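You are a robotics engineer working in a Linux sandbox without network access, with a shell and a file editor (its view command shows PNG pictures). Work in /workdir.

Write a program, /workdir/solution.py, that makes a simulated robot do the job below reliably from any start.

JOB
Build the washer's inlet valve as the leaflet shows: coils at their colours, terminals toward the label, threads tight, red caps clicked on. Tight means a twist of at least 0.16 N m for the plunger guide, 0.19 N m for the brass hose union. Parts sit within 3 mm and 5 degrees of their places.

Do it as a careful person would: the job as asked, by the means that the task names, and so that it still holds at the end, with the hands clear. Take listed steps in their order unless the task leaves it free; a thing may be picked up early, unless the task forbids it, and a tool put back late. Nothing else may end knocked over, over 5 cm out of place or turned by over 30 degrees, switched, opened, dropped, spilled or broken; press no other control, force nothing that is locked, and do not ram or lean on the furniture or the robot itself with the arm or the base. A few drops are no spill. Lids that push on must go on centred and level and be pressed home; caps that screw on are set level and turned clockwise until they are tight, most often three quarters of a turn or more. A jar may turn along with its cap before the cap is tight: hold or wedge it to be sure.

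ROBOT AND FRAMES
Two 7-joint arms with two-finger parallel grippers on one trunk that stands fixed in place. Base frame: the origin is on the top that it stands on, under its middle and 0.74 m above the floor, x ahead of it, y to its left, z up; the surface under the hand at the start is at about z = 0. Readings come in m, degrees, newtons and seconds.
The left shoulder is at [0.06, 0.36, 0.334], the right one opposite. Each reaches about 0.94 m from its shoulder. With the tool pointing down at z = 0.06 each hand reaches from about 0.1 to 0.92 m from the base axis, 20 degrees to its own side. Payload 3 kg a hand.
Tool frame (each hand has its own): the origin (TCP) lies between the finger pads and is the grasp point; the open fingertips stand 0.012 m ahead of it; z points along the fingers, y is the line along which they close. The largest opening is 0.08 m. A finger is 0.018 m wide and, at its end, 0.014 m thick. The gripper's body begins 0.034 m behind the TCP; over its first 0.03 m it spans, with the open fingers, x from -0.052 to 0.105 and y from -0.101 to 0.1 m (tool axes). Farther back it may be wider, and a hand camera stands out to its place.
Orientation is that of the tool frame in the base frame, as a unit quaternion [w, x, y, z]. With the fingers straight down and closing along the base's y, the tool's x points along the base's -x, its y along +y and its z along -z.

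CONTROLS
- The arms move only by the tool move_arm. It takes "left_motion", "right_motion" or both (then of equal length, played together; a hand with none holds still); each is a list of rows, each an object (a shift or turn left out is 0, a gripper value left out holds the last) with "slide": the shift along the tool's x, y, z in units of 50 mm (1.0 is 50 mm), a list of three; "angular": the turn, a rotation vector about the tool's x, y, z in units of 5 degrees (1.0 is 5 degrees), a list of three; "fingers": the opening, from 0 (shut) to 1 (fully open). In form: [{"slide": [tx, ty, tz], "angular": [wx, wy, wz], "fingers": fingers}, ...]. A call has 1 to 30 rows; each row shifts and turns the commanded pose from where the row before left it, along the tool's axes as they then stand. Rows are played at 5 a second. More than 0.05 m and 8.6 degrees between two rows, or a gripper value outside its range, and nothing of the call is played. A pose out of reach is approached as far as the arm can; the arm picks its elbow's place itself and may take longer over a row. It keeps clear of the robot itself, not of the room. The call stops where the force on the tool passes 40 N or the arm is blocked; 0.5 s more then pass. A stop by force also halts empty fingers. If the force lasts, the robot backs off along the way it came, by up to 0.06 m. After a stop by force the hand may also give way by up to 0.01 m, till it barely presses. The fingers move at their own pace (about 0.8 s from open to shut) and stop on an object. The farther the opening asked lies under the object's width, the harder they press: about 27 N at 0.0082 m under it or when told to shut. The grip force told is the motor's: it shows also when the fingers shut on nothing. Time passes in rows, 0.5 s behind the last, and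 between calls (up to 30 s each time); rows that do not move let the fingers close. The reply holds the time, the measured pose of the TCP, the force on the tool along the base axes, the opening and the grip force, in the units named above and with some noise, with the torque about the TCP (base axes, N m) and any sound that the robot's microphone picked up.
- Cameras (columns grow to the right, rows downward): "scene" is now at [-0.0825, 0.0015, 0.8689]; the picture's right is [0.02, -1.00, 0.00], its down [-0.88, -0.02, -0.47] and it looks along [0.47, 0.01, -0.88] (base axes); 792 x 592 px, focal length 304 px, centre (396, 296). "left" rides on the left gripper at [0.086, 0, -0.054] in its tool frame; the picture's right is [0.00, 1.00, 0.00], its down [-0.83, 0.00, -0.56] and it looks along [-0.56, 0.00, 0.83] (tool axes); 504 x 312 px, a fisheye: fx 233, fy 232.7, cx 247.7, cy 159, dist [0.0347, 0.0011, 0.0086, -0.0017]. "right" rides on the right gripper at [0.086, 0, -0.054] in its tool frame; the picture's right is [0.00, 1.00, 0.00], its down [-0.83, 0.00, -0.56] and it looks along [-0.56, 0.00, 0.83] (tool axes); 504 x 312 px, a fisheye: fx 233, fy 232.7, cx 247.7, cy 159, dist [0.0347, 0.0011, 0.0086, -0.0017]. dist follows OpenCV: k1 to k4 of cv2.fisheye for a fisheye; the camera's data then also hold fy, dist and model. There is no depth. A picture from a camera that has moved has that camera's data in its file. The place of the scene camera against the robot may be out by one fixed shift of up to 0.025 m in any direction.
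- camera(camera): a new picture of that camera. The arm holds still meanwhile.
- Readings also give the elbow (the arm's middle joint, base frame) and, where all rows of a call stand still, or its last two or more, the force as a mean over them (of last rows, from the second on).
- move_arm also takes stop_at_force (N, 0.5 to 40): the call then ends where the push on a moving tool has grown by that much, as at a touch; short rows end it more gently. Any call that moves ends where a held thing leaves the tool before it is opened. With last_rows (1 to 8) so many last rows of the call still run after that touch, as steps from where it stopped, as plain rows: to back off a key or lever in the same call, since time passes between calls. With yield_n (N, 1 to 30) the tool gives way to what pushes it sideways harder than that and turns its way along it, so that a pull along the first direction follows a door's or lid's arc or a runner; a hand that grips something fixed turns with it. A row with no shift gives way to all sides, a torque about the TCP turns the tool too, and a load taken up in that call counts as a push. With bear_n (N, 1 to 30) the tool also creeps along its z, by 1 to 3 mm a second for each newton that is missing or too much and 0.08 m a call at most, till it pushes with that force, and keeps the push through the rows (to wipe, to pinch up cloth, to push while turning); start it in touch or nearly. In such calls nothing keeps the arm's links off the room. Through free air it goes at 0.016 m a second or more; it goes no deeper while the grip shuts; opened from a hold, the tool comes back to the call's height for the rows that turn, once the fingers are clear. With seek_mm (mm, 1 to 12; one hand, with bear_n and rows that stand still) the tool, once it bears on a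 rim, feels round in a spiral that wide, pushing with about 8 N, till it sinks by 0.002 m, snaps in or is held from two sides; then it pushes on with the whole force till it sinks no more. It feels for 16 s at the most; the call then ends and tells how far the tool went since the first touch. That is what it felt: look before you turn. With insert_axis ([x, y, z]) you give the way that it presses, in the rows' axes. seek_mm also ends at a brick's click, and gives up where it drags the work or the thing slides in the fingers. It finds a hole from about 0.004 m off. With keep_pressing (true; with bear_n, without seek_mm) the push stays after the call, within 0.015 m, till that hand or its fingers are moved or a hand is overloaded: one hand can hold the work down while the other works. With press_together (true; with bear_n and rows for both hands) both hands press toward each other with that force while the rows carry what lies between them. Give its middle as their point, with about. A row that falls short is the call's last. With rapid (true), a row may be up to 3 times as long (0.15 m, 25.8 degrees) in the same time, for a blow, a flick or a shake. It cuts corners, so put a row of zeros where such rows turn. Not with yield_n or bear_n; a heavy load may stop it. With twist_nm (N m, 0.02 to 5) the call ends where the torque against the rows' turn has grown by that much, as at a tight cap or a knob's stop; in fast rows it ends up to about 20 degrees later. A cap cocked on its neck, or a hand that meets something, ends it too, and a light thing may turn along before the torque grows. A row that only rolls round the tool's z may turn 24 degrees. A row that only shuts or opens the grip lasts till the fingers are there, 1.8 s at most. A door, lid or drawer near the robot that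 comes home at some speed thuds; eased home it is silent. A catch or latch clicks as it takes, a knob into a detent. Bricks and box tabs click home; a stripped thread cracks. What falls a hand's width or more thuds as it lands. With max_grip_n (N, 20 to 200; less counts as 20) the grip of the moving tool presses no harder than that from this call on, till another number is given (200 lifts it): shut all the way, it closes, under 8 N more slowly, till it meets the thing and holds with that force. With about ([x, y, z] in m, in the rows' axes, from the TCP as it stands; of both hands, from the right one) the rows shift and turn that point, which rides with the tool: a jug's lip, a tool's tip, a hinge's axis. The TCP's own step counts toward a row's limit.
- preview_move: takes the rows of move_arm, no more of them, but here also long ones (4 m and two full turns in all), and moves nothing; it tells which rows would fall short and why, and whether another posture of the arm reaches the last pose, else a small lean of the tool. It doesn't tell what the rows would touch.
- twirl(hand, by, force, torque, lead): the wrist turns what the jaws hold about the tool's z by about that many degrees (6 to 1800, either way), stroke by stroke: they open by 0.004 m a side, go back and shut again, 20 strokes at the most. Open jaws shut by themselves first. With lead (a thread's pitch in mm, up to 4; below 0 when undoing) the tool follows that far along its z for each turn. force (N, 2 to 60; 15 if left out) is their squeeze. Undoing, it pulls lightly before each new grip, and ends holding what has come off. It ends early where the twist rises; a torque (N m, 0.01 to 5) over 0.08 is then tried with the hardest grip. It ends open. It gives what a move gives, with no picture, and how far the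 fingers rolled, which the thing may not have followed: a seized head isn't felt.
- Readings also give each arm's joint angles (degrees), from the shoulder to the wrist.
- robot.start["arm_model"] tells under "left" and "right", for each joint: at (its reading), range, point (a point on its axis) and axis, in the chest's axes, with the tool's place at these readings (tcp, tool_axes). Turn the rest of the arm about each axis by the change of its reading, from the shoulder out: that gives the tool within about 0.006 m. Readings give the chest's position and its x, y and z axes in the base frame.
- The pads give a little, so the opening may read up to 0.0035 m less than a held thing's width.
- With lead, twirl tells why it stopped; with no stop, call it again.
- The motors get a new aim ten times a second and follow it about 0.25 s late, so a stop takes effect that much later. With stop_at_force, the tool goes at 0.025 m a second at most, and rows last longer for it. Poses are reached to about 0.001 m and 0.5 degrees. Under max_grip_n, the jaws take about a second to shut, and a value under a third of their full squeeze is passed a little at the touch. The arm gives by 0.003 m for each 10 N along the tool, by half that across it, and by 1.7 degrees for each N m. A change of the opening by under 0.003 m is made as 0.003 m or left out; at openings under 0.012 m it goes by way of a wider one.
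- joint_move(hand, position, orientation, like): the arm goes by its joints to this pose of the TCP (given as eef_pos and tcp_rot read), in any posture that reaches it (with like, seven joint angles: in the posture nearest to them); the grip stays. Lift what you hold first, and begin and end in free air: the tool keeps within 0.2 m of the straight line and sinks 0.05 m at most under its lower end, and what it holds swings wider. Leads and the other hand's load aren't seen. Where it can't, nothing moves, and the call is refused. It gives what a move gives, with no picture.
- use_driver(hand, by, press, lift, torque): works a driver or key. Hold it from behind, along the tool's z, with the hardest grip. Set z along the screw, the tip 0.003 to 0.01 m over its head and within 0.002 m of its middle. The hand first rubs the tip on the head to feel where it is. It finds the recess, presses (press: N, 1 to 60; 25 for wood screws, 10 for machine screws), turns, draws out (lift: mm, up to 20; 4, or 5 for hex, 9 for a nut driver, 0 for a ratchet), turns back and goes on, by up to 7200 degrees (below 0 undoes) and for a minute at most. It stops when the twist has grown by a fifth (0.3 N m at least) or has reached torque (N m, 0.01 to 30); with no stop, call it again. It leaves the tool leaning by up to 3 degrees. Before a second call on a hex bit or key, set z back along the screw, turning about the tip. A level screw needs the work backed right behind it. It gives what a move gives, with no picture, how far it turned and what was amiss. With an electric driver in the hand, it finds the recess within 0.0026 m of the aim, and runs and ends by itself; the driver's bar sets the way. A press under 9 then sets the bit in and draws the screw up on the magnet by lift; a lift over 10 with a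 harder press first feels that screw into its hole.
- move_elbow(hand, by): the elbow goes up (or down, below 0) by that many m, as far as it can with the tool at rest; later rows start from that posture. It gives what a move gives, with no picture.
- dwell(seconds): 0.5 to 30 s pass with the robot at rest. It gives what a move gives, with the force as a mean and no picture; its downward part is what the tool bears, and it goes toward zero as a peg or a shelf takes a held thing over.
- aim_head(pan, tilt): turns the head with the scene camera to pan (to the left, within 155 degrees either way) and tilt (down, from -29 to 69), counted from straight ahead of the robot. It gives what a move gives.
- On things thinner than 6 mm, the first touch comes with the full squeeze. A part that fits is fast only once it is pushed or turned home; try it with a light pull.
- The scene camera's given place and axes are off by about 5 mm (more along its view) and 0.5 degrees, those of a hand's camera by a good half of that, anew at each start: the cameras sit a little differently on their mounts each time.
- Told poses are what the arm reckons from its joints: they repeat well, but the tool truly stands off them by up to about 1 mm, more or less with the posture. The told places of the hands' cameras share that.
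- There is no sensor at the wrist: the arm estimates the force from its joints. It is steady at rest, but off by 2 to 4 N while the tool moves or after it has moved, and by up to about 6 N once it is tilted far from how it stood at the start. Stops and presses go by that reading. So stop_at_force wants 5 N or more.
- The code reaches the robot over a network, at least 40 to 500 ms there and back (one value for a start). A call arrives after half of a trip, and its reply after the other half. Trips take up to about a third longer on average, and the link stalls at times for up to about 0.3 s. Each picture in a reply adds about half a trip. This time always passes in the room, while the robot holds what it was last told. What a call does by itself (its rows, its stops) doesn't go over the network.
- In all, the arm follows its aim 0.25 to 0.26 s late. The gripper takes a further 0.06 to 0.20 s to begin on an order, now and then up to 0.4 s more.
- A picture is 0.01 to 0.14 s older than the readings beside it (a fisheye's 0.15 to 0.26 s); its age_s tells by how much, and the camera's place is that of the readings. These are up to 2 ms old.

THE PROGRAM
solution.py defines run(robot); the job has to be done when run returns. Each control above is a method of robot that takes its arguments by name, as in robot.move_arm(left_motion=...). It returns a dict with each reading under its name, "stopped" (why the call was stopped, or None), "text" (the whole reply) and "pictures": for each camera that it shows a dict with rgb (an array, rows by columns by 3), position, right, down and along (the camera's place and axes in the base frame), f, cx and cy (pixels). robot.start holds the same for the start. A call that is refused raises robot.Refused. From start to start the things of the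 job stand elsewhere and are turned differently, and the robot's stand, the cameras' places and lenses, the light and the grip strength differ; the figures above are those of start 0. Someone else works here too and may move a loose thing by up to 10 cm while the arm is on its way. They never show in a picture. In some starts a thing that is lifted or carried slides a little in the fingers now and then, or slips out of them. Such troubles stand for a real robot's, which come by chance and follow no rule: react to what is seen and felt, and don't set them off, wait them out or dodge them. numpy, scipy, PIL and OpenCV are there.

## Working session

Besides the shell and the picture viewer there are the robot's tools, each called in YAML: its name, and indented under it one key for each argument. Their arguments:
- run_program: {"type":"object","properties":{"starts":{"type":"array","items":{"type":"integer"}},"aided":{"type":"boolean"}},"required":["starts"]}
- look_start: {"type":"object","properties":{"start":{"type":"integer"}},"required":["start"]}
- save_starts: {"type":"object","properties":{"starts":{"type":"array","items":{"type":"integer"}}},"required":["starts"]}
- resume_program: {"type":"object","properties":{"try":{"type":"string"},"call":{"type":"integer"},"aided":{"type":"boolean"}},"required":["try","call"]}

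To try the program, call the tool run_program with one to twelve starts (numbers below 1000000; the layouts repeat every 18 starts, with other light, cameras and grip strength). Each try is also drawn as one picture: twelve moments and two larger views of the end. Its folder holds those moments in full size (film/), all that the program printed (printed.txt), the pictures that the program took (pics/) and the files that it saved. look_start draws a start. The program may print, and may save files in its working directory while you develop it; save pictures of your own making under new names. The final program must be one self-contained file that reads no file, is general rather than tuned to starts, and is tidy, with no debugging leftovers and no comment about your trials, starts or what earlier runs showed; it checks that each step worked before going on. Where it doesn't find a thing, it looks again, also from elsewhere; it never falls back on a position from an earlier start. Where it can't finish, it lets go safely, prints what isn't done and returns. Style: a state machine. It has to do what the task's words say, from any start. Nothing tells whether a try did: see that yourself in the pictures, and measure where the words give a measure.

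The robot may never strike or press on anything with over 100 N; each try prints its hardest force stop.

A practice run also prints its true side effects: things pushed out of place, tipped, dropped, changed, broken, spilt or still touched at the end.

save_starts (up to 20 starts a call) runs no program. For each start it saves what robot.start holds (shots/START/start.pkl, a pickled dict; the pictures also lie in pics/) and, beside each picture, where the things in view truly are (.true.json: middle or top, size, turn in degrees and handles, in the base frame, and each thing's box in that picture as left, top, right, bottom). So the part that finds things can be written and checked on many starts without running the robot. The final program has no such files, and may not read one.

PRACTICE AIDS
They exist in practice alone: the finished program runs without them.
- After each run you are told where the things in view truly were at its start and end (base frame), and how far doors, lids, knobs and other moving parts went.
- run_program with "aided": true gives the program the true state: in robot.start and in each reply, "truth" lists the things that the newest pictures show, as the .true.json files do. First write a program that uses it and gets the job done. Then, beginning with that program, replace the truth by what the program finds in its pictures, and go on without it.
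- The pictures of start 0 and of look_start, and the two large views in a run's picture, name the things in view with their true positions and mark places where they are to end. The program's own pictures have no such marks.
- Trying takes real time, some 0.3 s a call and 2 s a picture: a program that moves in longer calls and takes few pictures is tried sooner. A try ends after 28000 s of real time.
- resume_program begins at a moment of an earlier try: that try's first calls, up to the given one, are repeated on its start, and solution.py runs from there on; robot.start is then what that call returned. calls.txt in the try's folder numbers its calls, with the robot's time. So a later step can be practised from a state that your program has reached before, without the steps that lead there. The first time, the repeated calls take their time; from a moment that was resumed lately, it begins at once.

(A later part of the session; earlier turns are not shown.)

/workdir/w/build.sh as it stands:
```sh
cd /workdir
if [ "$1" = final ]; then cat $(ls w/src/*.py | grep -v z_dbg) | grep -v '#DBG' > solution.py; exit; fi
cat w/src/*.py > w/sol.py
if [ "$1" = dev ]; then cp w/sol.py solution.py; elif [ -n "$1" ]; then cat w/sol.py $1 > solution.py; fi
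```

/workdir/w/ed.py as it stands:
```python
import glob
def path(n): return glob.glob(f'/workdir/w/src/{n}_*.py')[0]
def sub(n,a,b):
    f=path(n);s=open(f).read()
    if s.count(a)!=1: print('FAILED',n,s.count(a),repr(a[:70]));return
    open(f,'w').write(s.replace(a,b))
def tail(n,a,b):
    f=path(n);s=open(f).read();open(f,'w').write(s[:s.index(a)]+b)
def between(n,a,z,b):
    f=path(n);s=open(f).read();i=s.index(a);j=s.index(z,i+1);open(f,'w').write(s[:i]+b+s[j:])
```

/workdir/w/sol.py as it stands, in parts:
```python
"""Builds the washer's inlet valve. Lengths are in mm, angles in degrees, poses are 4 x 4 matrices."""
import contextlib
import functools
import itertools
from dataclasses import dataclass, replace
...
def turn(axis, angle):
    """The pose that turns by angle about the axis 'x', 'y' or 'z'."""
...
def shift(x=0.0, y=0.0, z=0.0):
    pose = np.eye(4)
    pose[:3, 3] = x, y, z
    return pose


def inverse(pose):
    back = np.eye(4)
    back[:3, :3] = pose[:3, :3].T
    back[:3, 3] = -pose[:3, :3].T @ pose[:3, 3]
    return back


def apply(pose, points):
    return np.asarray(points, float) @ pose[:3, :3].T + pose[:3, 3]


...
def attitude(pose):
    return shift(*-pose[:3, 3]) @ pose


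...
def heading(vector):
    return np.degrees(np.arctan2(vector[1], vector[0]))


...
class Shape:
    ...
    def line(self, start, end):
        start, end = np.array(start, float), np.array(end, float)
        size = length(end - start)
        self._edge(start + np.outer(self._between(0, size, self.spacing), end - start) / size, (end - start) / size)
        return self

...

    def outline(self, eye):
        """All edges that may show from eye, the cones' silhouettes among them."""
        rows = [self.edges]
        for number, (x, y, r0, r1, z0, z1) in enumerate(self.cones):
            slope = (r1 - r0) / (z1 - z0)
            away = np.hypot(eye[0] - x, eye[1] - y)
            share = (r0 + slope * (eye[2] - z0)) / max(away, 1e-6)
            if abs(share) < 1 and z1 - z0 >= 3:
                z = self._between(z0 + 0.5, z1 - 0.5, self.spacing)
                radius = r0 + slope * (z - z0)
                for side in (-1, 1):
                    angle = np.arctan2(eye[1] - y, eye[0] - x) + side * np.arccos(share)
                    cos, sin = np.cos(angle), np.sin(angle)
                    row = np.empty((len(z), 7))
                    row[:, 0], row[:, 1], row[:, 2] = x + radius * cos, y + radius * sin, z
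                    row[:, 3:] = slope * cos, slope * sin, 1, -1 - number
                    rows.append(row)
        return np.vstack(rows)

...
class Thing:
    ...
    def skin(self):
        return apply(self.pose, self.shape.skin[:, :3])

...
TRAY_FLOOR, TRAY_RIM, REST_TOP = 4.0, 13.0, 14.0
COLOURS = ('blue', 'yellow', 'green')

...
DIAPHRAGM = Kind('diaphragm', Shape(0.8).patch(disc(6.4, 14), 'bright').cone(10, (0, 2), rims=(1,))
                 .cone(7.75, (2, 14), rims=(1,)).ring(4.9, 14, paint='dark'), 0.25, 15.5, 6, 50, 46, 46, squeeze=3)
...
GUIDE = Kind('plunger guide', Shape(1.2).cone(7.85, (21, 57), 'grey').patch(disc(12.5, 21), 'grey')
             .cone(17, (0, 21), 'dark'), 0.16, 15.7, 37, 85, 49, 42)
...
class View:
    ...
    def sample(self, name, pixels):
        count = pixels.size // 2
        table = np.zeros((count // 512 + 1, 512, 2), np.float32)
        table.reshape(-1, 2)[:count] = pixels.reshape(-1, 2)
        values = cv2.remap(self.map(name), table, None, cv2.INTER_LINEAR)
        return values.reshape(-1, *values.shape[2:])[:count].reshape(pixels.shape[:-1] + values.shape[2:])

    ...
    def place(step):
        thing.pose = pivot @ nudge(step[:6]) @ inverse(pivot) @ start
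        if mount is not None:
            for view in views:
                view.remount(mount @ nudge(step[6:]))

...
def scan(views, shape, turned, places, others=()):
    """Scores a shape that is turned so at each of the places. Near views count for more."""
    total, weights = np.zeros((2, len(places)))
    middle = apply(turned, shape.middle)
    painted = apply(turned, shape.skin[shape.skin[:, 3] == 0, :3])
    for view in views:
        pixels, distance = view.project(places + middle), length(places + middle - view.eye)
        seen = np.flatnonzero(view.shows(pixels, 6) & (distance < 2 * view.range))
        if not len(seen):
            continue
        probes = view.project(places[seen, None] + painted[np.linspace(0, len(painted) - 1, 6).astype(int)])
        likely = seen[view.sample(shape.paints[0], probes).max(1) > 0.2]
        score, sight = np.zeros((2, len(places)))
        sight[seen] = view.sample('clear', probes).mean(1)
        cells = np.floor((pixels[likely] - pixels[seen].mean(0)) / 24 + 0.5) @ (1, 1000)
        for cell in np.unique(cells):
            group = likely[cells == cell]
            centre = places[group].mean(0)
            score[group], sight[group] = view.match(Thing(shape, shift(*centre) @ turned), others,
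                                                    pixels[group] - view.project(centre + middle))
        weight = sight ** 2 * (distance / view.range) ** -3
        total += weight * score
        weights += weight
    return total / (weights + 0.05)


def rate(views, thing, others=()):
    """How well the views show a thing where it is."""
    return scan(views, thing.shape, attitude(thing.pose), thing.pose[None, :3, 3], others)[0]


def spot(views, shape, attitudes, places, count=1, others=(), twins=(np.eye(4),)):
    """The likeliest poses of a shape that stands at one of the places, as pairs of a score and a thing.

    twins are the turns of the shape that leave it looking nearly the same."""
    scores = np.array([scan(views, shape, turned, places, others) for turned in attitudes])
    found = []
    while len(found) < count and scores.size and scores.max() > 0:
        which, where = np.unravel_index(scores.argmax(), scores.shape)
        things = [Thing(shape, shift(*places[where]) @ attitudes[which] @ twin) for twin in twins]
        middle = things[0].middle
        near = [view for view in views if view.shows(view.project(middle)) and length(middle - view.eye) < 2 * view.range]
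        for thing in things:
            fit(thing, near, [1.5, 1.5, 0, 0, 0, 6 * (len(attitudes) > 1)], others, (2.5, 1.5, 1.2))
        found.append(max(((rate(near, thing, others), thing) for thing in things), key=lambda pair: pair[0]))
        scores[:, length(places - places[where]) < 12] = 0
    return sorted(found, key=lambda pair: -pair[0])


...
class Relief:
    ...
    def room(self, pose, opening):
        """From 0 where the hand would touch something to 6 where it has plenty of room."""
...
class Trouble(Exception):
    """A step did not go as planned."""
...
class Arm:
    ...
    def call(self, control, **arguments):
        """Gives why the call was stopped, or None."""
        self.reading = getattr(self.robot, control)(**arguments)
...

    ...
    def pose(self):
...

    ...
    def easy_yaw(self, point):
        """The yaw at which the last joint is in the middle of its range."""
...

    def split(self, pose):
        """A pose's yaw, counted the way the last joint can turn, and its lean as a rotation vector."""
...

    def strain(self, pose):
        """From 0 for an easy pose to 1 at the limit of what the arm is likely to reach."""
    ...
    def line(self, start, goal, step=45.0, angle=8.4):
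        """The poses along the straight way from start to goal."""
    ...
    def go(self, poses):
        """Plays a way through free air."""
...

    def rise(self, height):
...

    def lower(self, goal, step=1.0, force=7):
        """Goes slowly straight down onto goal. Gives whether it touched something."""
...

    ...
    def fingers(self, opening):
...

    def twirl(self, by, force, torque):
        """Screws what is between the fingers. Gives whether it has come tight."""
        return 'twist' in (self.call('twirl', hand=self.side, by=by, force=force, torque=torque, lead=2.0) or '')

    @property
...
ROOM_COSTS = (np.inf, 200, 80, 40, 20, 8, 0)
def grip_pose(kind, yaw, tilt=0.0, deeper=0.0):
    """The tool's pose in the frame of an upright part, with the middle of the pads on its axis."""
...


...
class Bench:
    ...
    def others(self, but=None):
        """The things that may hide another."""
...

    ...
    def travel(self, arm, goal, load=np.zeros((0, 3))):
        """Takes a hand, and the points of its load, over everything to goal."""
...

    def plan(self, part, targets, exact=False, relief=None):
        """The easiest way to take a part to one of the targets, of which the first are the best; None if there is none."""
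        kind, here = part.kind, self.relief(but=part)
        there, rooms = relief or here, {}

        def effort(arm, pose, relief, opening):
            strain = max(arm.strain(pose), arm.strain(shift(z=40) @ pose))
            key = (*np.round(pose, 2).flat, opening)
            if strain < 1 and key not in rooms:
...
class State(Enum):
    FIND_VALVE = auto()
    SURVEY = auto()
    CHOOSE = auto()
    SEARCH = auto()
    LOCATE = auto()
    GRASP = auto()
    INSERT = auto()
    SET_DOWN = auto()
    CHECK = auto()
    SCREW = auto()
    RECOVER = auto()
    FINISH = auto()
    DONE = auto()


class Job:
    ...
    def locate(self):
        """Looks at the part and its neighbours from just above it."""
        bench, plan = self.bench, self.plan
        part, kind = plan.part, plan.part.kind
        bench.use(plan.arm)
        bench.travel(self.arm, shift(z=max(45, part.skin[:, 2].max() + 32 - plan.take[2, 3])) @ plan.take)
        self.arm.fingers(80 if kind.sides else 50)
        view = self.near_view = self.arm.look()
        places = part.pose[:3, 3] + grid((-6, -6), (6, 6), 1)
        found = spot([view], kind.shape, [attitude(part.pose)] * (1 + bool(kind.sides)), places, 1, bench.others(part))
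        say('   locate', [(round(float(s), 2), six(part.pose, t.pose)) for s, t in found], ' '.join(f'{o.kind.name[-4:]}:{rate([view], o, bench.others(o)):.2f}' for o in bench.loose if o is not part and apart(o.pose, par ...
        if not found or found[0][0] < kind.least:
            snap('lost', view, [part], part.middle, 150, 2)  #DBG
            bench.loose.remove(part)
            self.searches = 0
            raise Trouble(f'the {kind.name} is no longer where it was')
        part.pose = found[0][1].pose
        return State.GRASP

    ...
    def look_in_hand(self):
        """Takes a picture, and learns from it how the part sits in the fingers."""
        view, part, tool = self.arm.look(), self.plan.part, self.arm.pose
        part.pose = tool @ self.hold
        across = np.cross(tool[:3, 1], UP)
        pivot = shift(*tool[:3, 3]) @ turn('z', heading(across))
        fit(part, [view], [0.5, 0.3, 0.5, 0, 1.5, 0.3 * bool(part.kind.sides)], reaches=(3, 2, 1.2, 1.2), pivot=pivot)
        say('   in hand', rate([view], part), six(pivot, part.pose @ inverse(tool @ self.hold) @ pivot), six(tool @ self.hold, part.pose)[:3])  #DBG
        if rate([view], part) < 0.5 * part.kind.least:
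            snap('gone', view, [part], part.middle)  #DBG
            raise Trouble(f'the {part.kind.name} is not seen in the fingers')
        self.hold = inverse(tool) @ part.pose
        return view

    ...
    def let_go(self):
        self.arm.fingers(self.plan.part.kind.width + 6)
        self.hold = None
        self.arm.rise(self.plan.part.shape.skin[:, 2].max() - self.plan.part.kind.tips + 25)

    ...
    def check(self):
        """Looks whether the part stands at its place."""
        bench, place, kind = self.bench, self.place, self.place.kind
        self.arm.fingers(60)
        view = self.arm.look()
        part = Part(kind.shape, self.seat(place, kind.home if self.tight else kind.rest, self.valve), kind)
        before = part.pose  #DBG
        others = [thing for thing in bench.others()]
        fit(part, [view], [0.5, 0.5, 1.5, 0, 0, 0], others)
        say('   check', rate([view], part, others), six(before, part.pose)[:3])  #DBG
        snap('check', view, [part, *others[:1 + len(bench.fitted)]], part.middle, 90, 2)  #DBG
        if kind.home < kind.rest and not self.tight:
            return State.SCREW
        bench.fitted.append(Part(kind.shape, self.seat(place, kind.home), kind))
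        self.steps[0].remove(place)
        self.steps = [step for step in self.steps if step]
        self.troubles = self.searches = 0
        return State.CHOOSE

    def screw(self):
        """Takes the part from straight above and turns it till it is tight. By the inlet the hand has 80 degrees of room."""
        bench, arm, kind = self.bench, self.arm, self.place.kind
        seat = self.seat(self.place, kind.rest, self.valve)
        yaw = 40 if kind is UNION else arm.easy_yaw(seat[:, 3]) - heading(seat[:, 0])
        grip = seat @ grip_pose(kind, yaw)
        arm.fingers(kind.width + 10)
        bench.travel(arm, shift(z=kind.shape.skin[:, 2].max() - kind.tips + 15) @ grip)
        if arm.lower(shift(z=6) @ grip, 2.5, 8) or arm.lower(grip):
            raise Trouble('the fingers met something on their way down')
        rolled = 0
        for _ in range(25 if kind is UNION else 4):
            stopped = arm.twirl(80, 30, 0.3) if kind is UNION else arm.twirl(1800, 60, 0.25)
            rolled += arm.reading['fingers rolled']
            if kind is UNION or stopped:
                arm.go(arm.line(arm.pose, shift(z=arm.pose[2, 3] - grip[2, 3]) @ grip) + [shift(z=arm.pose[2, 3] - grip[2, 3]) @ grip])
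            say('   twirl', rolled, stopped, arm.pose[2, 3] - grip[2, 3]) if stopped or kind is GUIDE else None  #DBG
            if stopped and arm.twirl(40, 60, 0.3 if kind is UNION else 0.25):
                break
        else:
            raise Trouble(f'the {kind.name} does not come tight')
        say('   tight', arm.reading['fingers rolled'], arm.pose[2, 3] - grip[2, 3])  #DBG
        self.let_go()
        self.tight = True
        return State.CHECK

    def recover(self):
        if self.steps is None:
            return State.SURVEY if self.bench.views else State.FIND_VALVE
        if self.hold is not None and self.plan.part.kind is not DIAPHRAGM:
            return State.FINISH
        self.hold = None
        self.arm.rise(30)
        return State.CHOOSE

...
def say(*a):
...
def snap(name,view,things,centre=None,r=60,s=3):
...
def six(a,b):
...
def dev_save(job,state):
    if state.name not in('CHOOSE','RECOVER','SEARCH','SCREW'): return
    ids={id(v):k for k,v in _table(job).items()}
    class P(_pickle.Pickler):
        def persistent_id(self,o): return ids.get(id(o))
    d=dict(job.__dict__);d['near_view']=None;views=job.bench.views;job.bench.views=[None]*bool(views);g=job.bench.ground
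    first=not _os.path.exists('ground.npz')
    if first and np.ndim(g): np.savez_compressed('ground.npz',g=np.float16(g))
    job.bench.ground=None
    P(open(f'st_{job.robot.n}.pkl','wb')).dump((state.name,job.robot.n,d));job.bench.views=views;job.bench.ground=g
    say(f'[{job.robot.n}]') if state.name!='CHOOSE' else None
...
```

```bash
cd /workdir/w; python3 - <<'E'
from ed import *
sub('a','import contextlib\n','import contextlib\nimport copy\n')
sub('b','''    def outline(self, eye):''','''    @functools.cached_property
    def bare(self):
        """The shape without its paints, for a thing whose shine can't be relied on."""
        bare = copy.copy(self)
        bare.paints, bare.skin = [], self.skin * (1, 1, 1, 0) - (0, 0, 0, 1)
        return bare

    @property
    def height(self):
        return self.skin[:, 2].max()

    def outline(self, eye):''')
sub('d','''    painted = apply(turned, shape.skin[shape.skin[:, 3] == 0, :3])
''','''    painted = apply(turned, shape.skin[shape.skin[:, 3] == (0 if shape.paints else -1), :3])
''')
sub('d','''        likely = seen[view.sample(shape.paints[0], probes).max(1) > 0.2]
''','''        likely = seen[view.sample(shape.paints[0], probes).max(1) > 0.2] if shape.paints else seen
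''')
sub('d','''def spot(views''','''def rate_edges(views, thing, others=()):
    return rate(views, Thing(thing.shape.bare, thing.pose), others)


def spot(views''')
sub('f','''    def twirl(self, by, force, torque):
        """Screws what is between the fingers. Gives whether it has come tight."""
        return 'twist' in (self.call('twirl', hand=self.side, by=by, force=force, torque=torque, lead=2.0) or '')
''','''    def twirl(self, by, torque):
        """Screws what is between the fingers. Gives whether the twist has risen to that torque."""
        return 'twist' in (self.call('twirl', hand=self.side, by=by, force=30, torque=torque, lead=PITCH) or '')
''')
sub('c','''COLOURS = (''','''PITCH = 2.0
COLOURS = (''')
sub('h','''    def plan(self, part, targets''','''    def stroke(self, arm, grip, opening, angle):
        """The grip, turned about its axis to where the hand has the most room for a clockwise stroke."""
        relief, poses = self.relief(), [grip @ turn('z', roll) for roll in range(0, 360, 10)]
        costs = [ROOM_COSTS[relief.room(pose, opening)] + 100 * arm.strain(pose) ** 2 for pose in poses]
        totals = sum(np.roll(costs, -step) for step in range(angle // 10 + 1))
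        if not np.isfinite(totals.min()):
            raise Trouble('the hand has no room to turn')
        return poses[totals.argmin()]

    def plan(self, part, targets''')
sub('i','''    SCREW = auto()
''','''    RUN_DOWN = auto()
    TIGHTEN = auto()
''')
sub('i','''        found = spot([view], kind.shape, [attitude(part.pose)] * (1 + bool(kind.sides)), places, 1, bench.others(part))
        say('   locate', [(round(float(s), 2), six(part.pose, t.pose)) for s, t in found],''','''        found = spot([view], kind.shape.bare, [attitude(part.pose)] * (1 + bool(kind.sides)), places, 1, bench.others(part))
        say('   locate', [(round(float(s), 2), round(float(rate([view], Thing(kind.shape, t.pose), bench.others(part))), 2), six(part.pose, t.pose)) for s, t in found],''')
sub('i','''        if not found or found[0][0] < kind.least:
            snap('lost',''','''        if not found or found[0][0] < 0.3:
            snap('lost',''')
sub('i','''        say('   in hand', rate([view], part), six(pivot, part.pose @ inverse(tool @ self.hold) @ pivot), six(tool @ self.hold, part.pose)[:3])  #DBG
        if rate([view], part) < 0.5 * part.kind.least:''','''        say('   in hand', rate_edges([view], part), rate([view], part), six(pivot, part.pose @ inverse(tool @ self.hold) @ pivot), self.arm.opening)  #DBG
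        snap('hand', view, [part], part.middle, 70, 2)  #DBG
        if part.kind is DIAPHRAGM and rate([view], part) < 0.5 * part.kind.least:''')
sub('i','''self.arm.rise(self.plan.part.shape.skin[:, 2].max() - self.plan.part.kind.tips + 25)''','''self.arm.rise(self.plan.part.shape.height - self.plan.part.kind.tips + 25)''')
sub('i','''        say('   check', rate([view], part, others), six''','''        say('   check', rate_edges([view], part, others), rate([view], part, others), six''')
sub('i','''            return State.SCREW
''','''            return State.RUN_DOWN if kind is GUIDE else State.TIGHTEN
''')
between('i','    def screw(self):','    def recover(self):','''    def straddle(self, grip, width):
        """Brings the open fingers down round the part that stands at its place."""
        arm, kind = self.arm, self.place.kind
        arm.fingers(width + 10)
        self.bench.travel(arm, shift(z=kind.rest + kind.shape.height + 25 - grip[2, 3]) @ grip)
        if arm.lower(shift(z=9) @ grip, 2.5, 8) or arm.lower(grip):
            raise Trouble('the fingers met something on their way down')

    def run_down(self):
        """Spins a guide down its thread by its tube, where the hand can turn all the way round."""
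        arm, seat = self.arm, self.seat(self.place, GUIDE.rest, self.valve)
        self.straddle(seat @ grip_pose(GUIDE, arm.easy_yaw(seat[:, 3]) - heading(seat[:, 0])), GUIDE.width)
        left = 360 * (GUIDE.rest - GUIDE.home + 0.7) / PITCH
        for _ in range(4):
            if left < 10 or arm.twirl(left, 0.2):
                break
            left -= arm.reading['fingers rolled']
        say('   run down', left, arm.reading['fingers rolled'], arm.reading['stopped'], arm.heard)  #DBG
        self.let_go()
        return State.TIGHTEN

    def tighten(self):
        """Turns the part in short strokes till the twist rises twice running. A guide is taken by its nut for this,
        since its tube may slip before it is tight."""
        arm, kind = self.arm, self.place.kind
        height, width, deeper, angle = (kind.home, 34, 23, 50) if kind is GUIDE else (kind.rest - 1, kind.width, 0, 80)
        grip = self.bench.stroke(arm, self.seat(self.place, height, self.valve) @ grip_pose(kind, 0, 0, deeper), width + 10, angle)
        say('   stroke', arm.split(grip)[0], self.bench.relief().room(grip, width + 10))  #DBG
        self.straddle(grip, width)
        stops = 0
        for _ in range(24):
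            stops = stops + 1 if arm.twirl(angle, 0.25) else 0
            say('   twirl', arm.reading['fingers rolled'], stops, arm.pose[2, 3] - grip[2, 3], arm.reading['stopped'] if not stops else '', arm.heard)  #DBG
            if stops == 2:
                break
            back = shift(z=max(arm.pose[2, 3] - grip[2, 3], kind.home - height)) @ grip
            arm.go(arm.line(arm.pose, back) + [back])
        else:
            raise Trouble(f'the {kind.name} does not come tight')
        arm.rise(kind.shape.height - kind.tips + deeper + 25)
        self.tight = True
        return State.CHECK

''')
sub('z',"'SEARCH','SCREW'","'SEARCH','RUN_DOWN','TIGHTEN'")
E
cd ..; bash w/build.sh dev
```

```text
(no output)
```

run_program:
  starts: [1,8,15,10]

```text
start 1: the program ran to its end; ended at 527 s after 262 calls; force stops 0; side effects: none; picture: runs/034_start1/film.png
truly, at the start (base frame, m): rubber diaphragm middle [0.168, 0.264, 0.011], turned 99.0 degrees; steel plunger middle [0.199, 0.202, 0.021], turned 99.0 degrees; blue coil middle [0.271, -0.294, 0.017], turned -94.0 degrees; rubber diaphragm middle [0.213, 0.271, 0.011], turned 99.0 degrees; steel plunger middle [0.248, 0.21, 0.021], turned 99.0 degrees; yellow coil middle [0.345, -0.308, 0.017], turned -108.0 degrees; rubber diaphragm middle [0.259, 0.278, 0.011], turned 99.0 degrees; steel plunger middle [0.297, 0.218, 0.021], turned 99.0 degrees; green coil middle [0.196, -0.278, 0.017], turned -98.0 degrees; clamp bar middle [0.461, 0.012, 0.017], turned -90.0 degrees; flow limiter middle [0.311, 0.287, 0.017], turned 99.0 degrees; mesh strainer middle [0.366, 0.229, 0.015], turned 99.0 degrees; plunger guide middle [0.206, -0.213, 0.033], turned 78.0 degrees; plunger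 guide middle [0.271, -0.226, 0.033], turned 78.0 degrees; plunger guide middle [0.335, -0.24, 0.033], turned 78.0 degrees; push cap middle [0.402, -0.254, 0.012], turned 78.0 degrees
truly, at the end (base frame, m): rubber diaphragm middle [0.304, 0.04, 0.019], turned -158.0 degrees; steel plunger middle [0.198, 0.201, 0.021], turned 99.0 degrees; blue coil middle [0.271, -0.294, 0.017], turned -94.0 degrees; rubber diaphragm middle [0.138, 0.258, 0.013], turned 77.0 degrees; steel plunger middle [0.248, 0.21, 0.021], turned 99.0 degrees; yellow coil middle [0.345, -0.308, 0.017], turned -108.0 degrees; rubber diaphragm middle [0.239, 0.083, 0.009], turned 96.0 degrees; steel plunger middle [0.297, 0.218, 0.021], turned 99.0 degrees; green coil middle [0.196, -0.278, 0.017], turned -98.0 degrees; clamp bar middle [0.178, 0.021, 0.003], turned -60.0 degrees; flow limiter middle [0.311, 0.287, 0.017], turned 99.0 degrees; mesh strainer middle [0.366, 0.229, 0.015], turned 99.0 degrees; plunger guide middle [0.206, -0.213, 0.033], turned 78.0 degrees; plunger guide middle [0.271, -0.226, 0.033], turned 78.0 degrees; plunger guide middle [0.335, -0.24, 0.033], turned 78.0 degrees; push cap middle [0.402, -0.254, 0.012], turned 78.0 degrees
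INSERT: the diaphragm is not seen in the fingers
INSERT: the part slipped out of the fingers
INSERT: the part slipped out of the fingers
SEARCH: no diaphragm is found
SEARCH: no diaphragm is found
SEARCH: no diaphragm is found
SEARCH: no diaphragm is found
SEARCH: no diaphragm is found
FINISH: the left hand did not get where it was sent
Not done: diaphragm, diaphragm, diaphragm, plunger, plunger, plunger, plunger guide, plunger guide, plunger guide, blue coil, yellow coil, green coil, clamp bar, red cap, red cap, flow limiter, strainer, hose union

start 8: the program ran to its end; ended at 1068 s after 403 calls; force stops 0; side effects: none; picture: runs/034_start8/film.png
truly, at the start (base frame, m): rubber diaphragm middle [0.226, 0.308, 0.011], turned 86.0 degrees; steel plunger middle [0.241, 0.24, 0.021], turned 86.0 degrees; blue coil middle [0.242, -0.26, 0.017], turned -87.0 degrees; rubber diaphragm middle [0.272, 0.304, 0.011], turned 86.0 degrees; steel plunger middle [0.291, 0.237, 0.021], turned 86.0 degrees; yellow coil middle [0.317, -0.265, 0.017], turned -101.0 degrees; rubber diaphragm middle [0.317, 0.301, 0.011], turned 86.0 degrees; steel plunger middle [0.341, 0.233, 0.021], turned 86.0 degrees; green coil middle [0.166, -0.253, 0.017], turned -91.0 degrees; clamp bar middle [0.466, 0.015, 0.017], turned -96.0 degrees; flow limiter middle [0.37, 0.298, 0.017], turned 86.0 degrees; mesh strainer middle [0.411, 0.229, 0.015], turned 86.0 degrees; plunger guide middle [0.168, -0.187, 0.033], turned 85.0 degrees; plunger guide middle [0.234, -0.193, 0.033], turned 85.0 degrees; plunger guide middle [0.3, -0.199, 0.033], turned 85.0 degrees; push cap middle [0.367, -0.205, 0.012], turned 85.0 degrees
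truly, at the end (base frame, m): blue coil middle [0.242, -0.26, 0.017], turned -87.0 degrees; yellow coil middle [0.32, -0.265, 0.017], turned -101.0 degrees; green coil middle [0.166, -0.253, 0.017], turned -91.0 degrees; clamp bar middle [0.203, 0.034, 0.003], turned -75.0 degrees; flow limiter middle [0.37, 0.298, 0.017], turned 86.0 degrees; mesh strainer middle [0.411, 0.229, 0.015], turned 86.0 degrees; plunger guide middle [0.365, -0.058, 0.071], turned 87.0 degrees; plunger guide middle [0.365, 0.0, 0.071], turned 85.0 degrees; plunger guide middle [0.365, 0.058, 0.071], turned 92.0 degrees; push cap middle [0.367, -0.205, 0.012], turned 85.0 degrees; push cap middle [0.37, -0.265, 0.012], turned 85.0 degrees; brass hose union middle [0.422, 0.294, 0.032], turned 86.0 degrees; thumb nut middle [0.323, 0.612, 0.088], turned -90.0 degrees; pump housing middle [0.311, 0.56, 0.091], turned -90.0 degrees; thumb nut middle [0.323, 0.508, 0.088], turned -90.0 degrees; red scrap tray middle [0.333, 0.73, 0.015], turned -90.0 degrees
LOCATE: the plunger guide is no longer where it was
GRASP: the fingers have not shut on the yellow coil as they should
Not done: blue coil, yellow coil, green coil, clamp bar, red cap, red cap, flow limiter, strainer, hose union

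start 15: the program ran to its end; ended at 1155 s after 407 calls; force stops 23, the hardest at 61 N; side effects: valve guide is still touched; picture: runs/034_start15/film.png
truly, at the start (base frame, m): rubber diaphragm middle [0.227, -0.205, 0.011], turned 80.0 degrees; steel plunger middle [0.235, -0.273, 0.021], turned 80.0 degrees; blue coil middle [0.245, -0.776, 0.017], turned -84.0 degrees; rubber diaphragm middle [0.272, -0.213, 0.011], turned 80.0 degrees; steel plunger middle [0.284, -0.282, 0.021], turned 80.0 degrees; yellow coil middle [0.321, -0.777, 0.017], turned -98.0 degrees; rubber diaphragm middle [0.318, -0.221, 0.011], turned 80.0 degrees; steel plunger middle [0.333, -0.291, 0.021], turned 80.0 degrees; green coil middle [0.169, -0.773, 0.017], turned -88.0 degrees; clamp bar middle [0.471, -0.526, 0.017], turned -92.0 degrees; flow limiter middle [0.37, -0.23, 0.017], turned 80.0 degrees; mesh strainer middle [0.402, -0.303, 0.015], turned 80.0 degrees; plunger guide middle [0.167, -0.707, 0.033], turned 88.0 degrees; plunger guide middle [0.233, -0.709, 0.033], turned 88.0 degrees; plunger guide middle [0.299, -0.712, 0.033], turned 88.0 degrees; push cap middle [0.367, -0.714, 0.012], turned 88.0 degrees
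truly, at the end (base frame, m): rubber diaphragm middle [0.365, -0.558, 0.053], turned 79.0 degrees; steel plunger middle [0.365, -0.558, 0.068], turned 80.0 degrees; rubber diaphragm middle [0.365, -0.5, 0.053], turned 81.0 degrees; steel plunger middle [0.365, -0.499, 0.068], turned 82.0 degrees; rubber diaphragm middle [0.365, -0.442, 0.053], turned 30.0 degrees; steel plunger middle [0.365, -0.442, 0.068], turned 80.0 degrees; clamp bar middle [0.428, -0.525, 0.009], turned -90.0 degrees; flow limiter middle [0.37, -0.23, 0.017], turned 80.0 degrees; mesh strainer middle [0.403, -0.303, 0.015], turned 80.0 degrees; plunger guide middle [0.365, -0.442, 0.071], turned 91.0 degrees; brass hose union middle [0.421, -0.24, 0.032], turned 80.0 degrees; bar rest middle [0.49, -0.527, 0.007], turned -89.0 degrees; grey seal tray middle [0.316, -0.251, 0.007], turned -100.0 degrees; inlet valve leaflet middle [0.617, -0.474, 0.133], turned -90.0 degrees; grey coil tray middle [0.261, -0.745, 0.006], turned -92.0 degrees; new impeller middle [0.313, -0.08, 0.012], turned -70.0 degrees
SET_DOWN: the part slipped out of the fingers
TIGHTEN: the right hand did not get where it was sent
RECOVER: the right hand did not get where it was sent
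RECOVER: the right hand did not get where it was sent
RECOVER: the right hand did not get where it was sent
RECOVER: the right hand did not get where it was sent
RECOVER: the right hand did not get where it was sent
RECOVER: the right hand did not get where it was sent
RECOVER: the right hand did not get where it was sent
FINISH: the right hand did not get where it was sent
Not done: plunger guide, plunger guide, plunger guide, blue coil, yellow coil, green coil, clamp bar, red cap, red cap, flow limiter, strainer, hose union

start 10: the program ran to its end; ended at 2016 s after 755 calls; force stops 0; side effects: none; picture: runs/034_start10/film.png
truly, at the start (base frame, m): rubber diaphragm middle [0.28, 0.349, 0.011], turned 91.0 degrees; steel plunger middle [0.301, 0.284, 0.021], turned 91.0 degrees; blue coil middle [0.276, -0.196, 0.017], turned -94.0 degrees; rubber diaphragm middle [0.326, 0.35, 0.011], turned 91.0 degrees; steel plunger middle [0.351, 0.284, 0.021], turned 91.0 degrees; yellow coil middle [0.35, -0.21, 0.017], turned -108.0 degrees; rubber diaphragm middle [0.372, 0.351, 0.011], turned 91.0 degrees; steel plunger middle [0.401, 0.285, 0.021], turned 91.0 degrees; green coil middle [0.201, -0.179, 0.017], turned -98.0 degrees; clamp bar middle [0.471, 0.073, 0.017], turned -99.0 degrees; flow limiter middle [0.425, 0.351, 0.017], turned 91.0 degrees; mesh strainer middle [0.471, 0.286, 0.015], turned 91.0 degrees; plunger guide middle [0.212, -0.115, 0.033], turned 78.0 degrees; plunger guide middle [0.276, -0.128, 0.033], turned 78.0 degrees; plunger guide middle [0.341, -0.142, 0.033], turned 78.0 degrees; push cap middle [0.407, -0.156, 0.012], turned 78.0 degrees
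truly, at the end (base frame, m): blue coil middle [0.359, 0.158, 0.076], turned -90.0 degrees; yellow coil middle [0.359, 0.1, 0.076], turned -91.0 degrees; green coil middle [0.359, 0.041, 0.076], turned -88.0 degrees; clamp bar middle [0.365, 0.101, 0.092], turned -90.0 degrees; plunger guide middle [0.365, 0.042, 0.071], turned 78.0 degrees; plunger guide middle [0.365, 0.1, 0.071], turned 78.0 degrees; plunger guide middle [0.365, 0.158, 0.071], turned 78.0 degrees; push cap middle [0.365, 0.202, 0.102], turned 79.0 degrees; push cap middle [0.365, -0.002, 0.102], turned 78.0 degrees; brass hose union middle [0.303, 0.1, 0.069], turned 99.0 degrees; thumb nut middle [0.323, 0.608, 0.088], turned -90.0 degrees; pump housing middle [0.311, 0.66, 0.091], turned -90.0 degrees; thumb nut middle [0.323, 0.712, 0.088], turned -90.0 degrees; new impeller middle [0.313, 0.52, 0.012], turned -70.0 degrees; drain pump leaflet middle [0.612, 0.66, 0.133], turned -90.0 degrees; red scrap tray middle [0.333, 0.83, 0.015], turned -90.0 degrees
GRASP: the fingers met something on their way down
TIGHTEN: the hose union does not come tight
SEARCH: no hose union is found
SEARCH: no hose union is found
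SEARCH: no hose union is found
SEARCH: no hose union is found
SEARCH: no hose union is found
SEARCH: no hose union is found
SEARCH: no hose union is found
FINISH: the left hand did not get where it was sent
Not done: hose union
```

```bash
cd /workdir; nproc; cat runs/034_start10/log.txt | cut -c1-200 | awk '/plunger guide t/{f=1} f' | grep -v "   valve \[" | head -175
```

```text
2
== [219] plunger guide t429 right cost 0 at [ 340.5 -140.7    4. ] yaw 75>75 tilt 0 aside 0 to [364.4 159.2  49. ] q3 70.10
   locate [(0.41, 0.26, array([-0.5, -2. ,  0. ,  0. ,  0. ,  0. ]))] uide:0.31 coil:0.19 coil:0.40  cap:0.49  cap:0.41
   grasp 0.27 refit [ 0.2  0.2 -0.2  0.   0.   0. ] off [-0.4 -0.2 -0.8 -0.3  0.  -0. ]
   width 15.40 20.10
   in hand 0.44 0.30 [ 0.2  0.8  0.3  0.  -1.3  0. ] 15.40
   in hand 0.52 0.36 [-0.3 -0.1 -0.1  0.  -1.3 -0. ] 15.40
   aim [ 0.2 -0.8] [ 0.1 -0.1  0.1]
   touch 1.99 [-0.5 -1.5] [1.3, 1.1, 0.9] True 
   seek -2.51 [-0.3 -0.4] stopped in row 10 (right hand): it sank and bears again, or is held from two sides; the commanded pose is now the measured one  {'the right tool went since the first touch': 
   check 0.51 0.33 [ 0.1  0.4 -2.9]
[243]
   run down 0.00 316.00 None 
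[252]
   stroke 119.84 6
   twirl 1.00 1 -0.45  
   twirl 2.00 2 0.15  
   check 0.50 0.31 [-0.5  0.5 -0.8]
== [263] plunger guide t643 right cost 23 at [ 275.7 -127.1    4. ] yaw 120>120 tilt 0 aside 0 to [364.5 101.2  49. ] q3 28.40
   locate [(0.35, 0.25, array([ 0.3, -1.4,  0. ,  0. ,  0. ,  0. ]))] uide:0.49 coil:0.33 coil:0.32
   grasp 0.39 refit [-0.1  0.4 -0.2  0.   0.   0. ] off [ 0.3  0.6  0.4 -0.2 -0.1  0.3]
   width 15.40 23.30
   in hand 0.51 0.35 [-0.3  0.5 -0.1 -0.  -2.5 -0. ] 15.40
   in hand 0.52 0.38 [ 0.1  0.4  0.3 -0.  -0.3  0. ] 15.40
   aim [-0.3  0.4] [ 0.1 -0.  -0. ]
   touch 2.55 [ 0.5 -0.9] [-0.6, 0.9, 0.8] True 
   seek -2.75 [ 0.  -0.7] stopped in row 10 (right hand): it sank and bears again, or is held from two sides; the commanded pose is now the measured one  {'the right tool went since the first touch': 
   check 0.43 0.26 [-0.2  0.7 -0.8]
[287]
   run down 306.00 32.00 the twist at the wrist rose to the torque asked for 
[296]
   stroke 129.81 6
   twirl 2.00 1 -0.14  
   twirl 2.00 2 -0.44  
   check 0.46 0.29 [ 0.1  0.3 -1.3]
== [307] plunger guide t840 right cost 33 at [ 211.4 -113.6    4. ] yaw 60>60 tilt 12 aside 0 to [364.7  43.2  49. ] q3 9.80
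   locate [(0.48, 0.35, array([-0.6, -0.9,  0. ,  0. ,  0. ,  0. ]))] coil:0.57 coil:0.59
   grasp 0.31 refit [ 0.1  0.1 -0.   0.   0.   0. ] off [-0.3  0.4  0.1  0.3  0.1 -0.3]
   width 15.40 20.50
   in hand 0.35 0.20 [ 0.1  0.5 -0.3  0.  -1.1 -0. ] 15.40
   in hand 0.53 0.31 [ 0.3  0.1 -0.5  0.  -0.8 -0. ] 15.70
   aim [0.2 0. ] [-0.2  0.   0. ]
   touch 0.99 [-0.5 -0.4] [1.7, 0.7, -0.4] True 
   check 0.46 0.26 [0.3 0.1 0. ]
[330]
   run down 306.00 250.00 the twist at the wrist rose to the torque asked for 
[339]
   stroke 119.82 5
   twirl 2.00 1 -0.45  
   twirl 1.00 2 0.35  
   check 0.42 0.27 [-0.2 -0.2 -0.3]
== [350] yellow coil t1051 right cost 8 at [ 356.8 -210.9    4. ] yaw 72>90 tilt 0 aside 0 to [364.5 101.2  63. ] q3 15.50
   locate [(0.82, 0.62, array([-0.2, -0.5,  0. ,  0. ,  0. , -0.3]))] coil:0.46  cap:0.53  cap:0.48
!! GRASP: the fingers met something on their way down
[358]
== [359] yellow coil t1066 right cost 6 at [ 356.5 -211.3    4. ] yaw 72>90 tilt 0 aside 0 to [364.5 101.2  63. ] q3 6.10
   locate [(0.8, 0.51, array([-0.3, -0.2,  0. ,  0. ,  0. ,  0.6]))] coil:0.49  cap:0.60  cap:0.52
   grasp 0.47 refit [-0.  -0.4  0.8  0.   0.  -0.2] off [-0.3 -0.6 -0.6  0.3 -0.1 -0.6]
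   width 35.20 19.20
   in hand 0.79 0.42 [-0.2  0.5 -0.4 -0.  -1.1 -0.1] 35.20
   in hand 0.73 0.34 [0.3 0.4 0.1 0.  0.4 0.1] 35.20
   aim [0.  0.2] [-0.2  0.2 -0.4]
   touch 0.60 [ 0.5 -0.2] [0.2, -0.3, 0.9] True 
   check 0.73 0.41 [ 0.5 -0.3  0.4]
== [382] blue coil t1104 left cost 32 at [ 282.3 -195.2    4. ] yaw -94>-90 tilt 0 aside 0 to [364.4 159.2  63. ] q3 2.10
   locate [(0.74, 0.49, array([-0.2, -0.4,  0. ,  0. ,  0. , -0.4]))] coil:0.47
   grasp 0.49 refit [-0.1  0.1  0.4  0.   0.   0.1] off [ 0.5  0.6 -0.9 -0.2 -0.1  0.6]
   width 35.20 20.30
   in hand 0.74 0.47 [0.  0.1 0.  0.  0.3 0.1] 35.20
   in hand 0.76 0.45 [-0.4 -0.2 -0.2  0.   0.   0.1] 35.20
   aim [-0.6 -0. ] [ 0.  -0.   0.3]
   touch 0.04 [ 0.2 -0.4] [-0.1, -2.0, 0.0] True 
   check 0.67 0.44 [ 0.8 -0.1  0.3]
== [409] green coil t1160 left cost 36 at [ 208.1 -179.1    4. ] yaw -95>-90 tilt 0 aside 0 to [364.7  43.2  63. ] q3 53.20
   locate [(0.72, 0.52, array([-0.4, -0.6,  0. ,  0. ,  0. , -2.5]))] 
   grasp 0.50 refit [-0.   0.4  0.8  0.   0.  -0.2] off [ 0.2  0.4 -0.2  0.2  0.   0. ]
   width 35.20 19.90
   in hand 0.70 0.50 [ 0.2  0.3 -0.1 -0.  -1.1 -0. ] 35.20
   in hand 0.77 0.52 [ 0.7 -0.2 -0.2  0.   1.9 -0.1] 35.20
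   aim [-0.1 -0.2] [-0.   0.1 -0.3]
   touch 0.64 [ 0.3 -0.9] [0.6, 0.3, -1.1] True 
   check 0.60 0.36 [ 0.1 -0.6  1. ]
== [432] clamp bar t1202 left cost 4 at [179.1  49.3   0. ] yaw -60>-90 tilt 0 aside 0 to [364.5 101.2  89. ] q3 57.90
   locate [(0.91, 0.88, array([-0.6,  0.8,  0. ,  0. ,  0. , -0.1]))] 
   grasp 0.86 refit [ 0.1 -0.7 -0.4  0.   0.  -0. ] off [-0.4 -0.6 -0.2  0.1  0.2 -0.5]
   width 27.50 19.60
   in hand 0.86 0.78 [ 0.1  0.7  0.1 -0.  -0.  -0.2] 27.50
   in hand 0.85 0.81 [-0.4 -0.5  0.2 -0.   0.1  0. ] 27.50
   aim [0.  0.3] [ 0.  -0.4 -0.2]
   touch 0.16 [ 0.4 -0.5] [3.0, 1.1, -1.0] True 
   check 0.92 0.91 [0.3 0.4 0. ]
== [454] red cap t1236 left cost 4 at [ 407.1 -154.9    4. ] yaw -45>-45 tilt 0 aside 0 to [364.3 203.2  94. ] q3 59.70
   locate [(0.77, 0.71, array([ 0.2, -0.2,  0. ,  0. ,  0. ,  0. ]))]  cap:0.44
   grasp 0.46 refit [-0.1  0.2  0.3  0.   0.   0. ] off [-0.   0.2 -0.4  0.1 -0.   0.2]
   width 15.40 19.40
   in hand 0.59 0.53 [ 0.1 -0.  -0.2 -0.   1.9 -0. ] 15.40
   in hand 0.58 0.55 [ 0.4  0.1  0.5  0.  -0.1 -0. ] 15.40
   aim [-0.3 -0.4] [-0.3 -0.3  0. ]
   touch 1.42 [-0.1 -0.9] [-0.8, -1.0, -3.2] True snap
   check 0.75 0.73 [0.1 0.4 0.4]
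== [476] red cap t1272 left cost 1 at [ 402.6 -215.3    4. ] yaw -15>-15 tilt 0 aside 0 to [364.8  -0.8  94. ] q3 36.00
   locate [(0.76, 0.7, array([-0.3,  0.2,  0. ,  0. ,  0. ,  0. ]))] 
   grasp 0.36 refit [-0.5  0.2  0.9  0.   0.   0. ] off [-0.5  0.2  1.1  0.2  0.1 -0.3]
   width 15.40 20.70
   in hand 0.49 0.38 [ 0.  -0.1 -0.2 -0.   0.8  0. ] 15.40
   in hand 0.50 0.44 [ 0.5  0.5 -0.1 -0.  -1.8  0. ] 15.40
   aim [0.3 0.8] [-0.2 -0.2 -0. ]
   touch 1.33 [-0.  -0.7] [-0.2, 2.1, -0.8] True snap
   check 0.70 0.63 [0.5 0.2 0.5]
== [498] flow limiter t1309 left cost 1 at [425.2 352.8   4. ] yaw -0>0 tilt 0 aside 0 to [302.5 101.   36. ] q3 46.20
   locate [(0.84, 0.76, array([ 0.3, -0.1,  0. ,  0. ,  0. ,  0. ]))] iner:0.51 nion:0.34
   grasp 0.60 refit [-0.9 -0.   1.5  0.   0.   0. ] off [-1.4 -0.7  1.2 -0.1 -0.1 -0. ]
   width 17.60 21.00
   in hand 0.72 0.61 [ 0.2  1.3 -0.3 -0.  -1.6 -0. ] 17.60
   in hand 0.66 0.52 [-0.1 -0.2  0.1  0.   0.1 -0. ] 17.60
   aim [0.2 0.1] [0.3 0.4 0.3]
   touch 1.31 [-0.4 -0.5] [0.8, 0.7, 1.9] True 
   check 0.73 0.68 [-0.7  0.1  0.8]
== [520] strainer t1346 left cost 5 at [470.7 287.3   4. ] yaw -45>0 tilt 0 aside 0 to [302.5 101.   55. ] q3 55.50
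   locate [(0.63, 0.52, array([ 0.8, -0.6,  0. ,  0. ,  0. ,  0. ]))] nion:0.35
   grasp 0.55 refit [-0.4  0.5  1.2  0.   0.   0. ] off [-0.8 -0.4  1.3 -0.2  0.1 -0.3]
   width 14.10 21.70
   in hand 0.62 0.47 [ 0.3  0.5 -0.4  0.  -0.5 -0. ] 14.10
   in hand 0.63 0.62 [ 0.6  0.4  0.1  0.  -0.4  0. ] 14.10
   aim [-0.1 -0.4] [0.5 0.1 0. ]
   touch 0.39 [ 0.5 -0.3] [1.9, -0.3, 0.7] True 
   check 0.59 0.47 [ 0.4  0.1 -0.6]
== [542] hose union t1382 left cost 0 at [477.3 353.6   4. ] yaw -0>0 tilt 0 aside 0 to [302.5 101.   46. ] q3 61.70
   locate [(0.53, 0.35, array([ 0.3, -0.2,  0. ,  0. ,  0. ,  0. ]))] 
   grasp 0.31 refit [-0.2  0.1  0.4  0.   0.   0. ] off [-0.9 -0.2 -0.3  0.2  0.3  0. ]
   width 25.60 20.40
   in hand 0.46 0.34 [ 0.4  0.5  0.1 -0.  -0.4 -0. ] 25.60
   in hand 0.47 0.37 [0.1 0.5 0.1 0.  0.6 0. ] 25.60
   aim [-0.2  0.3] [-0.1  0.1  0.1]
   touch 0.68 [ 0.8 -0.1] [2.4, 1.0, -5.4] True 
   check 0.57 0.46 [ 0.3 -0.1  0.4]
[565]
   stroke -129.89 6
   twirl 80.00 0 0.46 None 
   twirl 80.00 0 0.76 None 
   twirl 80.00 0 0.76 None 
   twirl 80.00 0 0.76 None 
   twirl 80.00 0 0.06 None 
   twirl 80.00 0 -0.24 None 
   twirl 80.00 0 -0.64 None 
   twirl 80.00 0 -0.64 None 
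   twirl 80.00 0 -0.64 None 
   twirl 80.00 0 -1.04 None 
   twirl 80.00 0 -0.94 None 
   twirl 80.00 0 -1.24 None 
   twirl 80.00 0 -1.84 None 
   twirl 22.00 1 -1.54  
   twirl 80.00 0 -0.04 None 
   twirl 69.00 1 0.56  
   twirl 80.00 0 1.16 None 
   twirl 80.00 0 2.36 None 
   twirl 80.00 0 0.66 None 
   twirl 80.00 0 1.66 None 
   twirl 80.00 0 2.36 None 
   twirl 80.00 0 3.66 None 
   twirl 80.00 0 4.86 None 
   twirl 56.00 1 5.26  
!! TIGHTEN: the hose union does not come tight
[618]
[619]
   hose union 0.00@458,267 0.00@483,257 0.00@437,390 0.00@493,366
   hose union 0.01@164,-202 0.00@241,-227 0.00@195,-79 0.00@406,-144
!! SEARCH: no hose union is found
[638]
[639]
   hose union 0.00@475,376 0.00@471,364 0.00@473,326 0.00@475,271
   hose union 0.01@186,-87 0.00@163,-198 0.00@287,-94 0.00@390,-241
!! SEARCH: no hose union is found
[657]
[658]
   hose union 0.00@476,375 0.00@505,289 0.00@486,364 0.00@467,261
```

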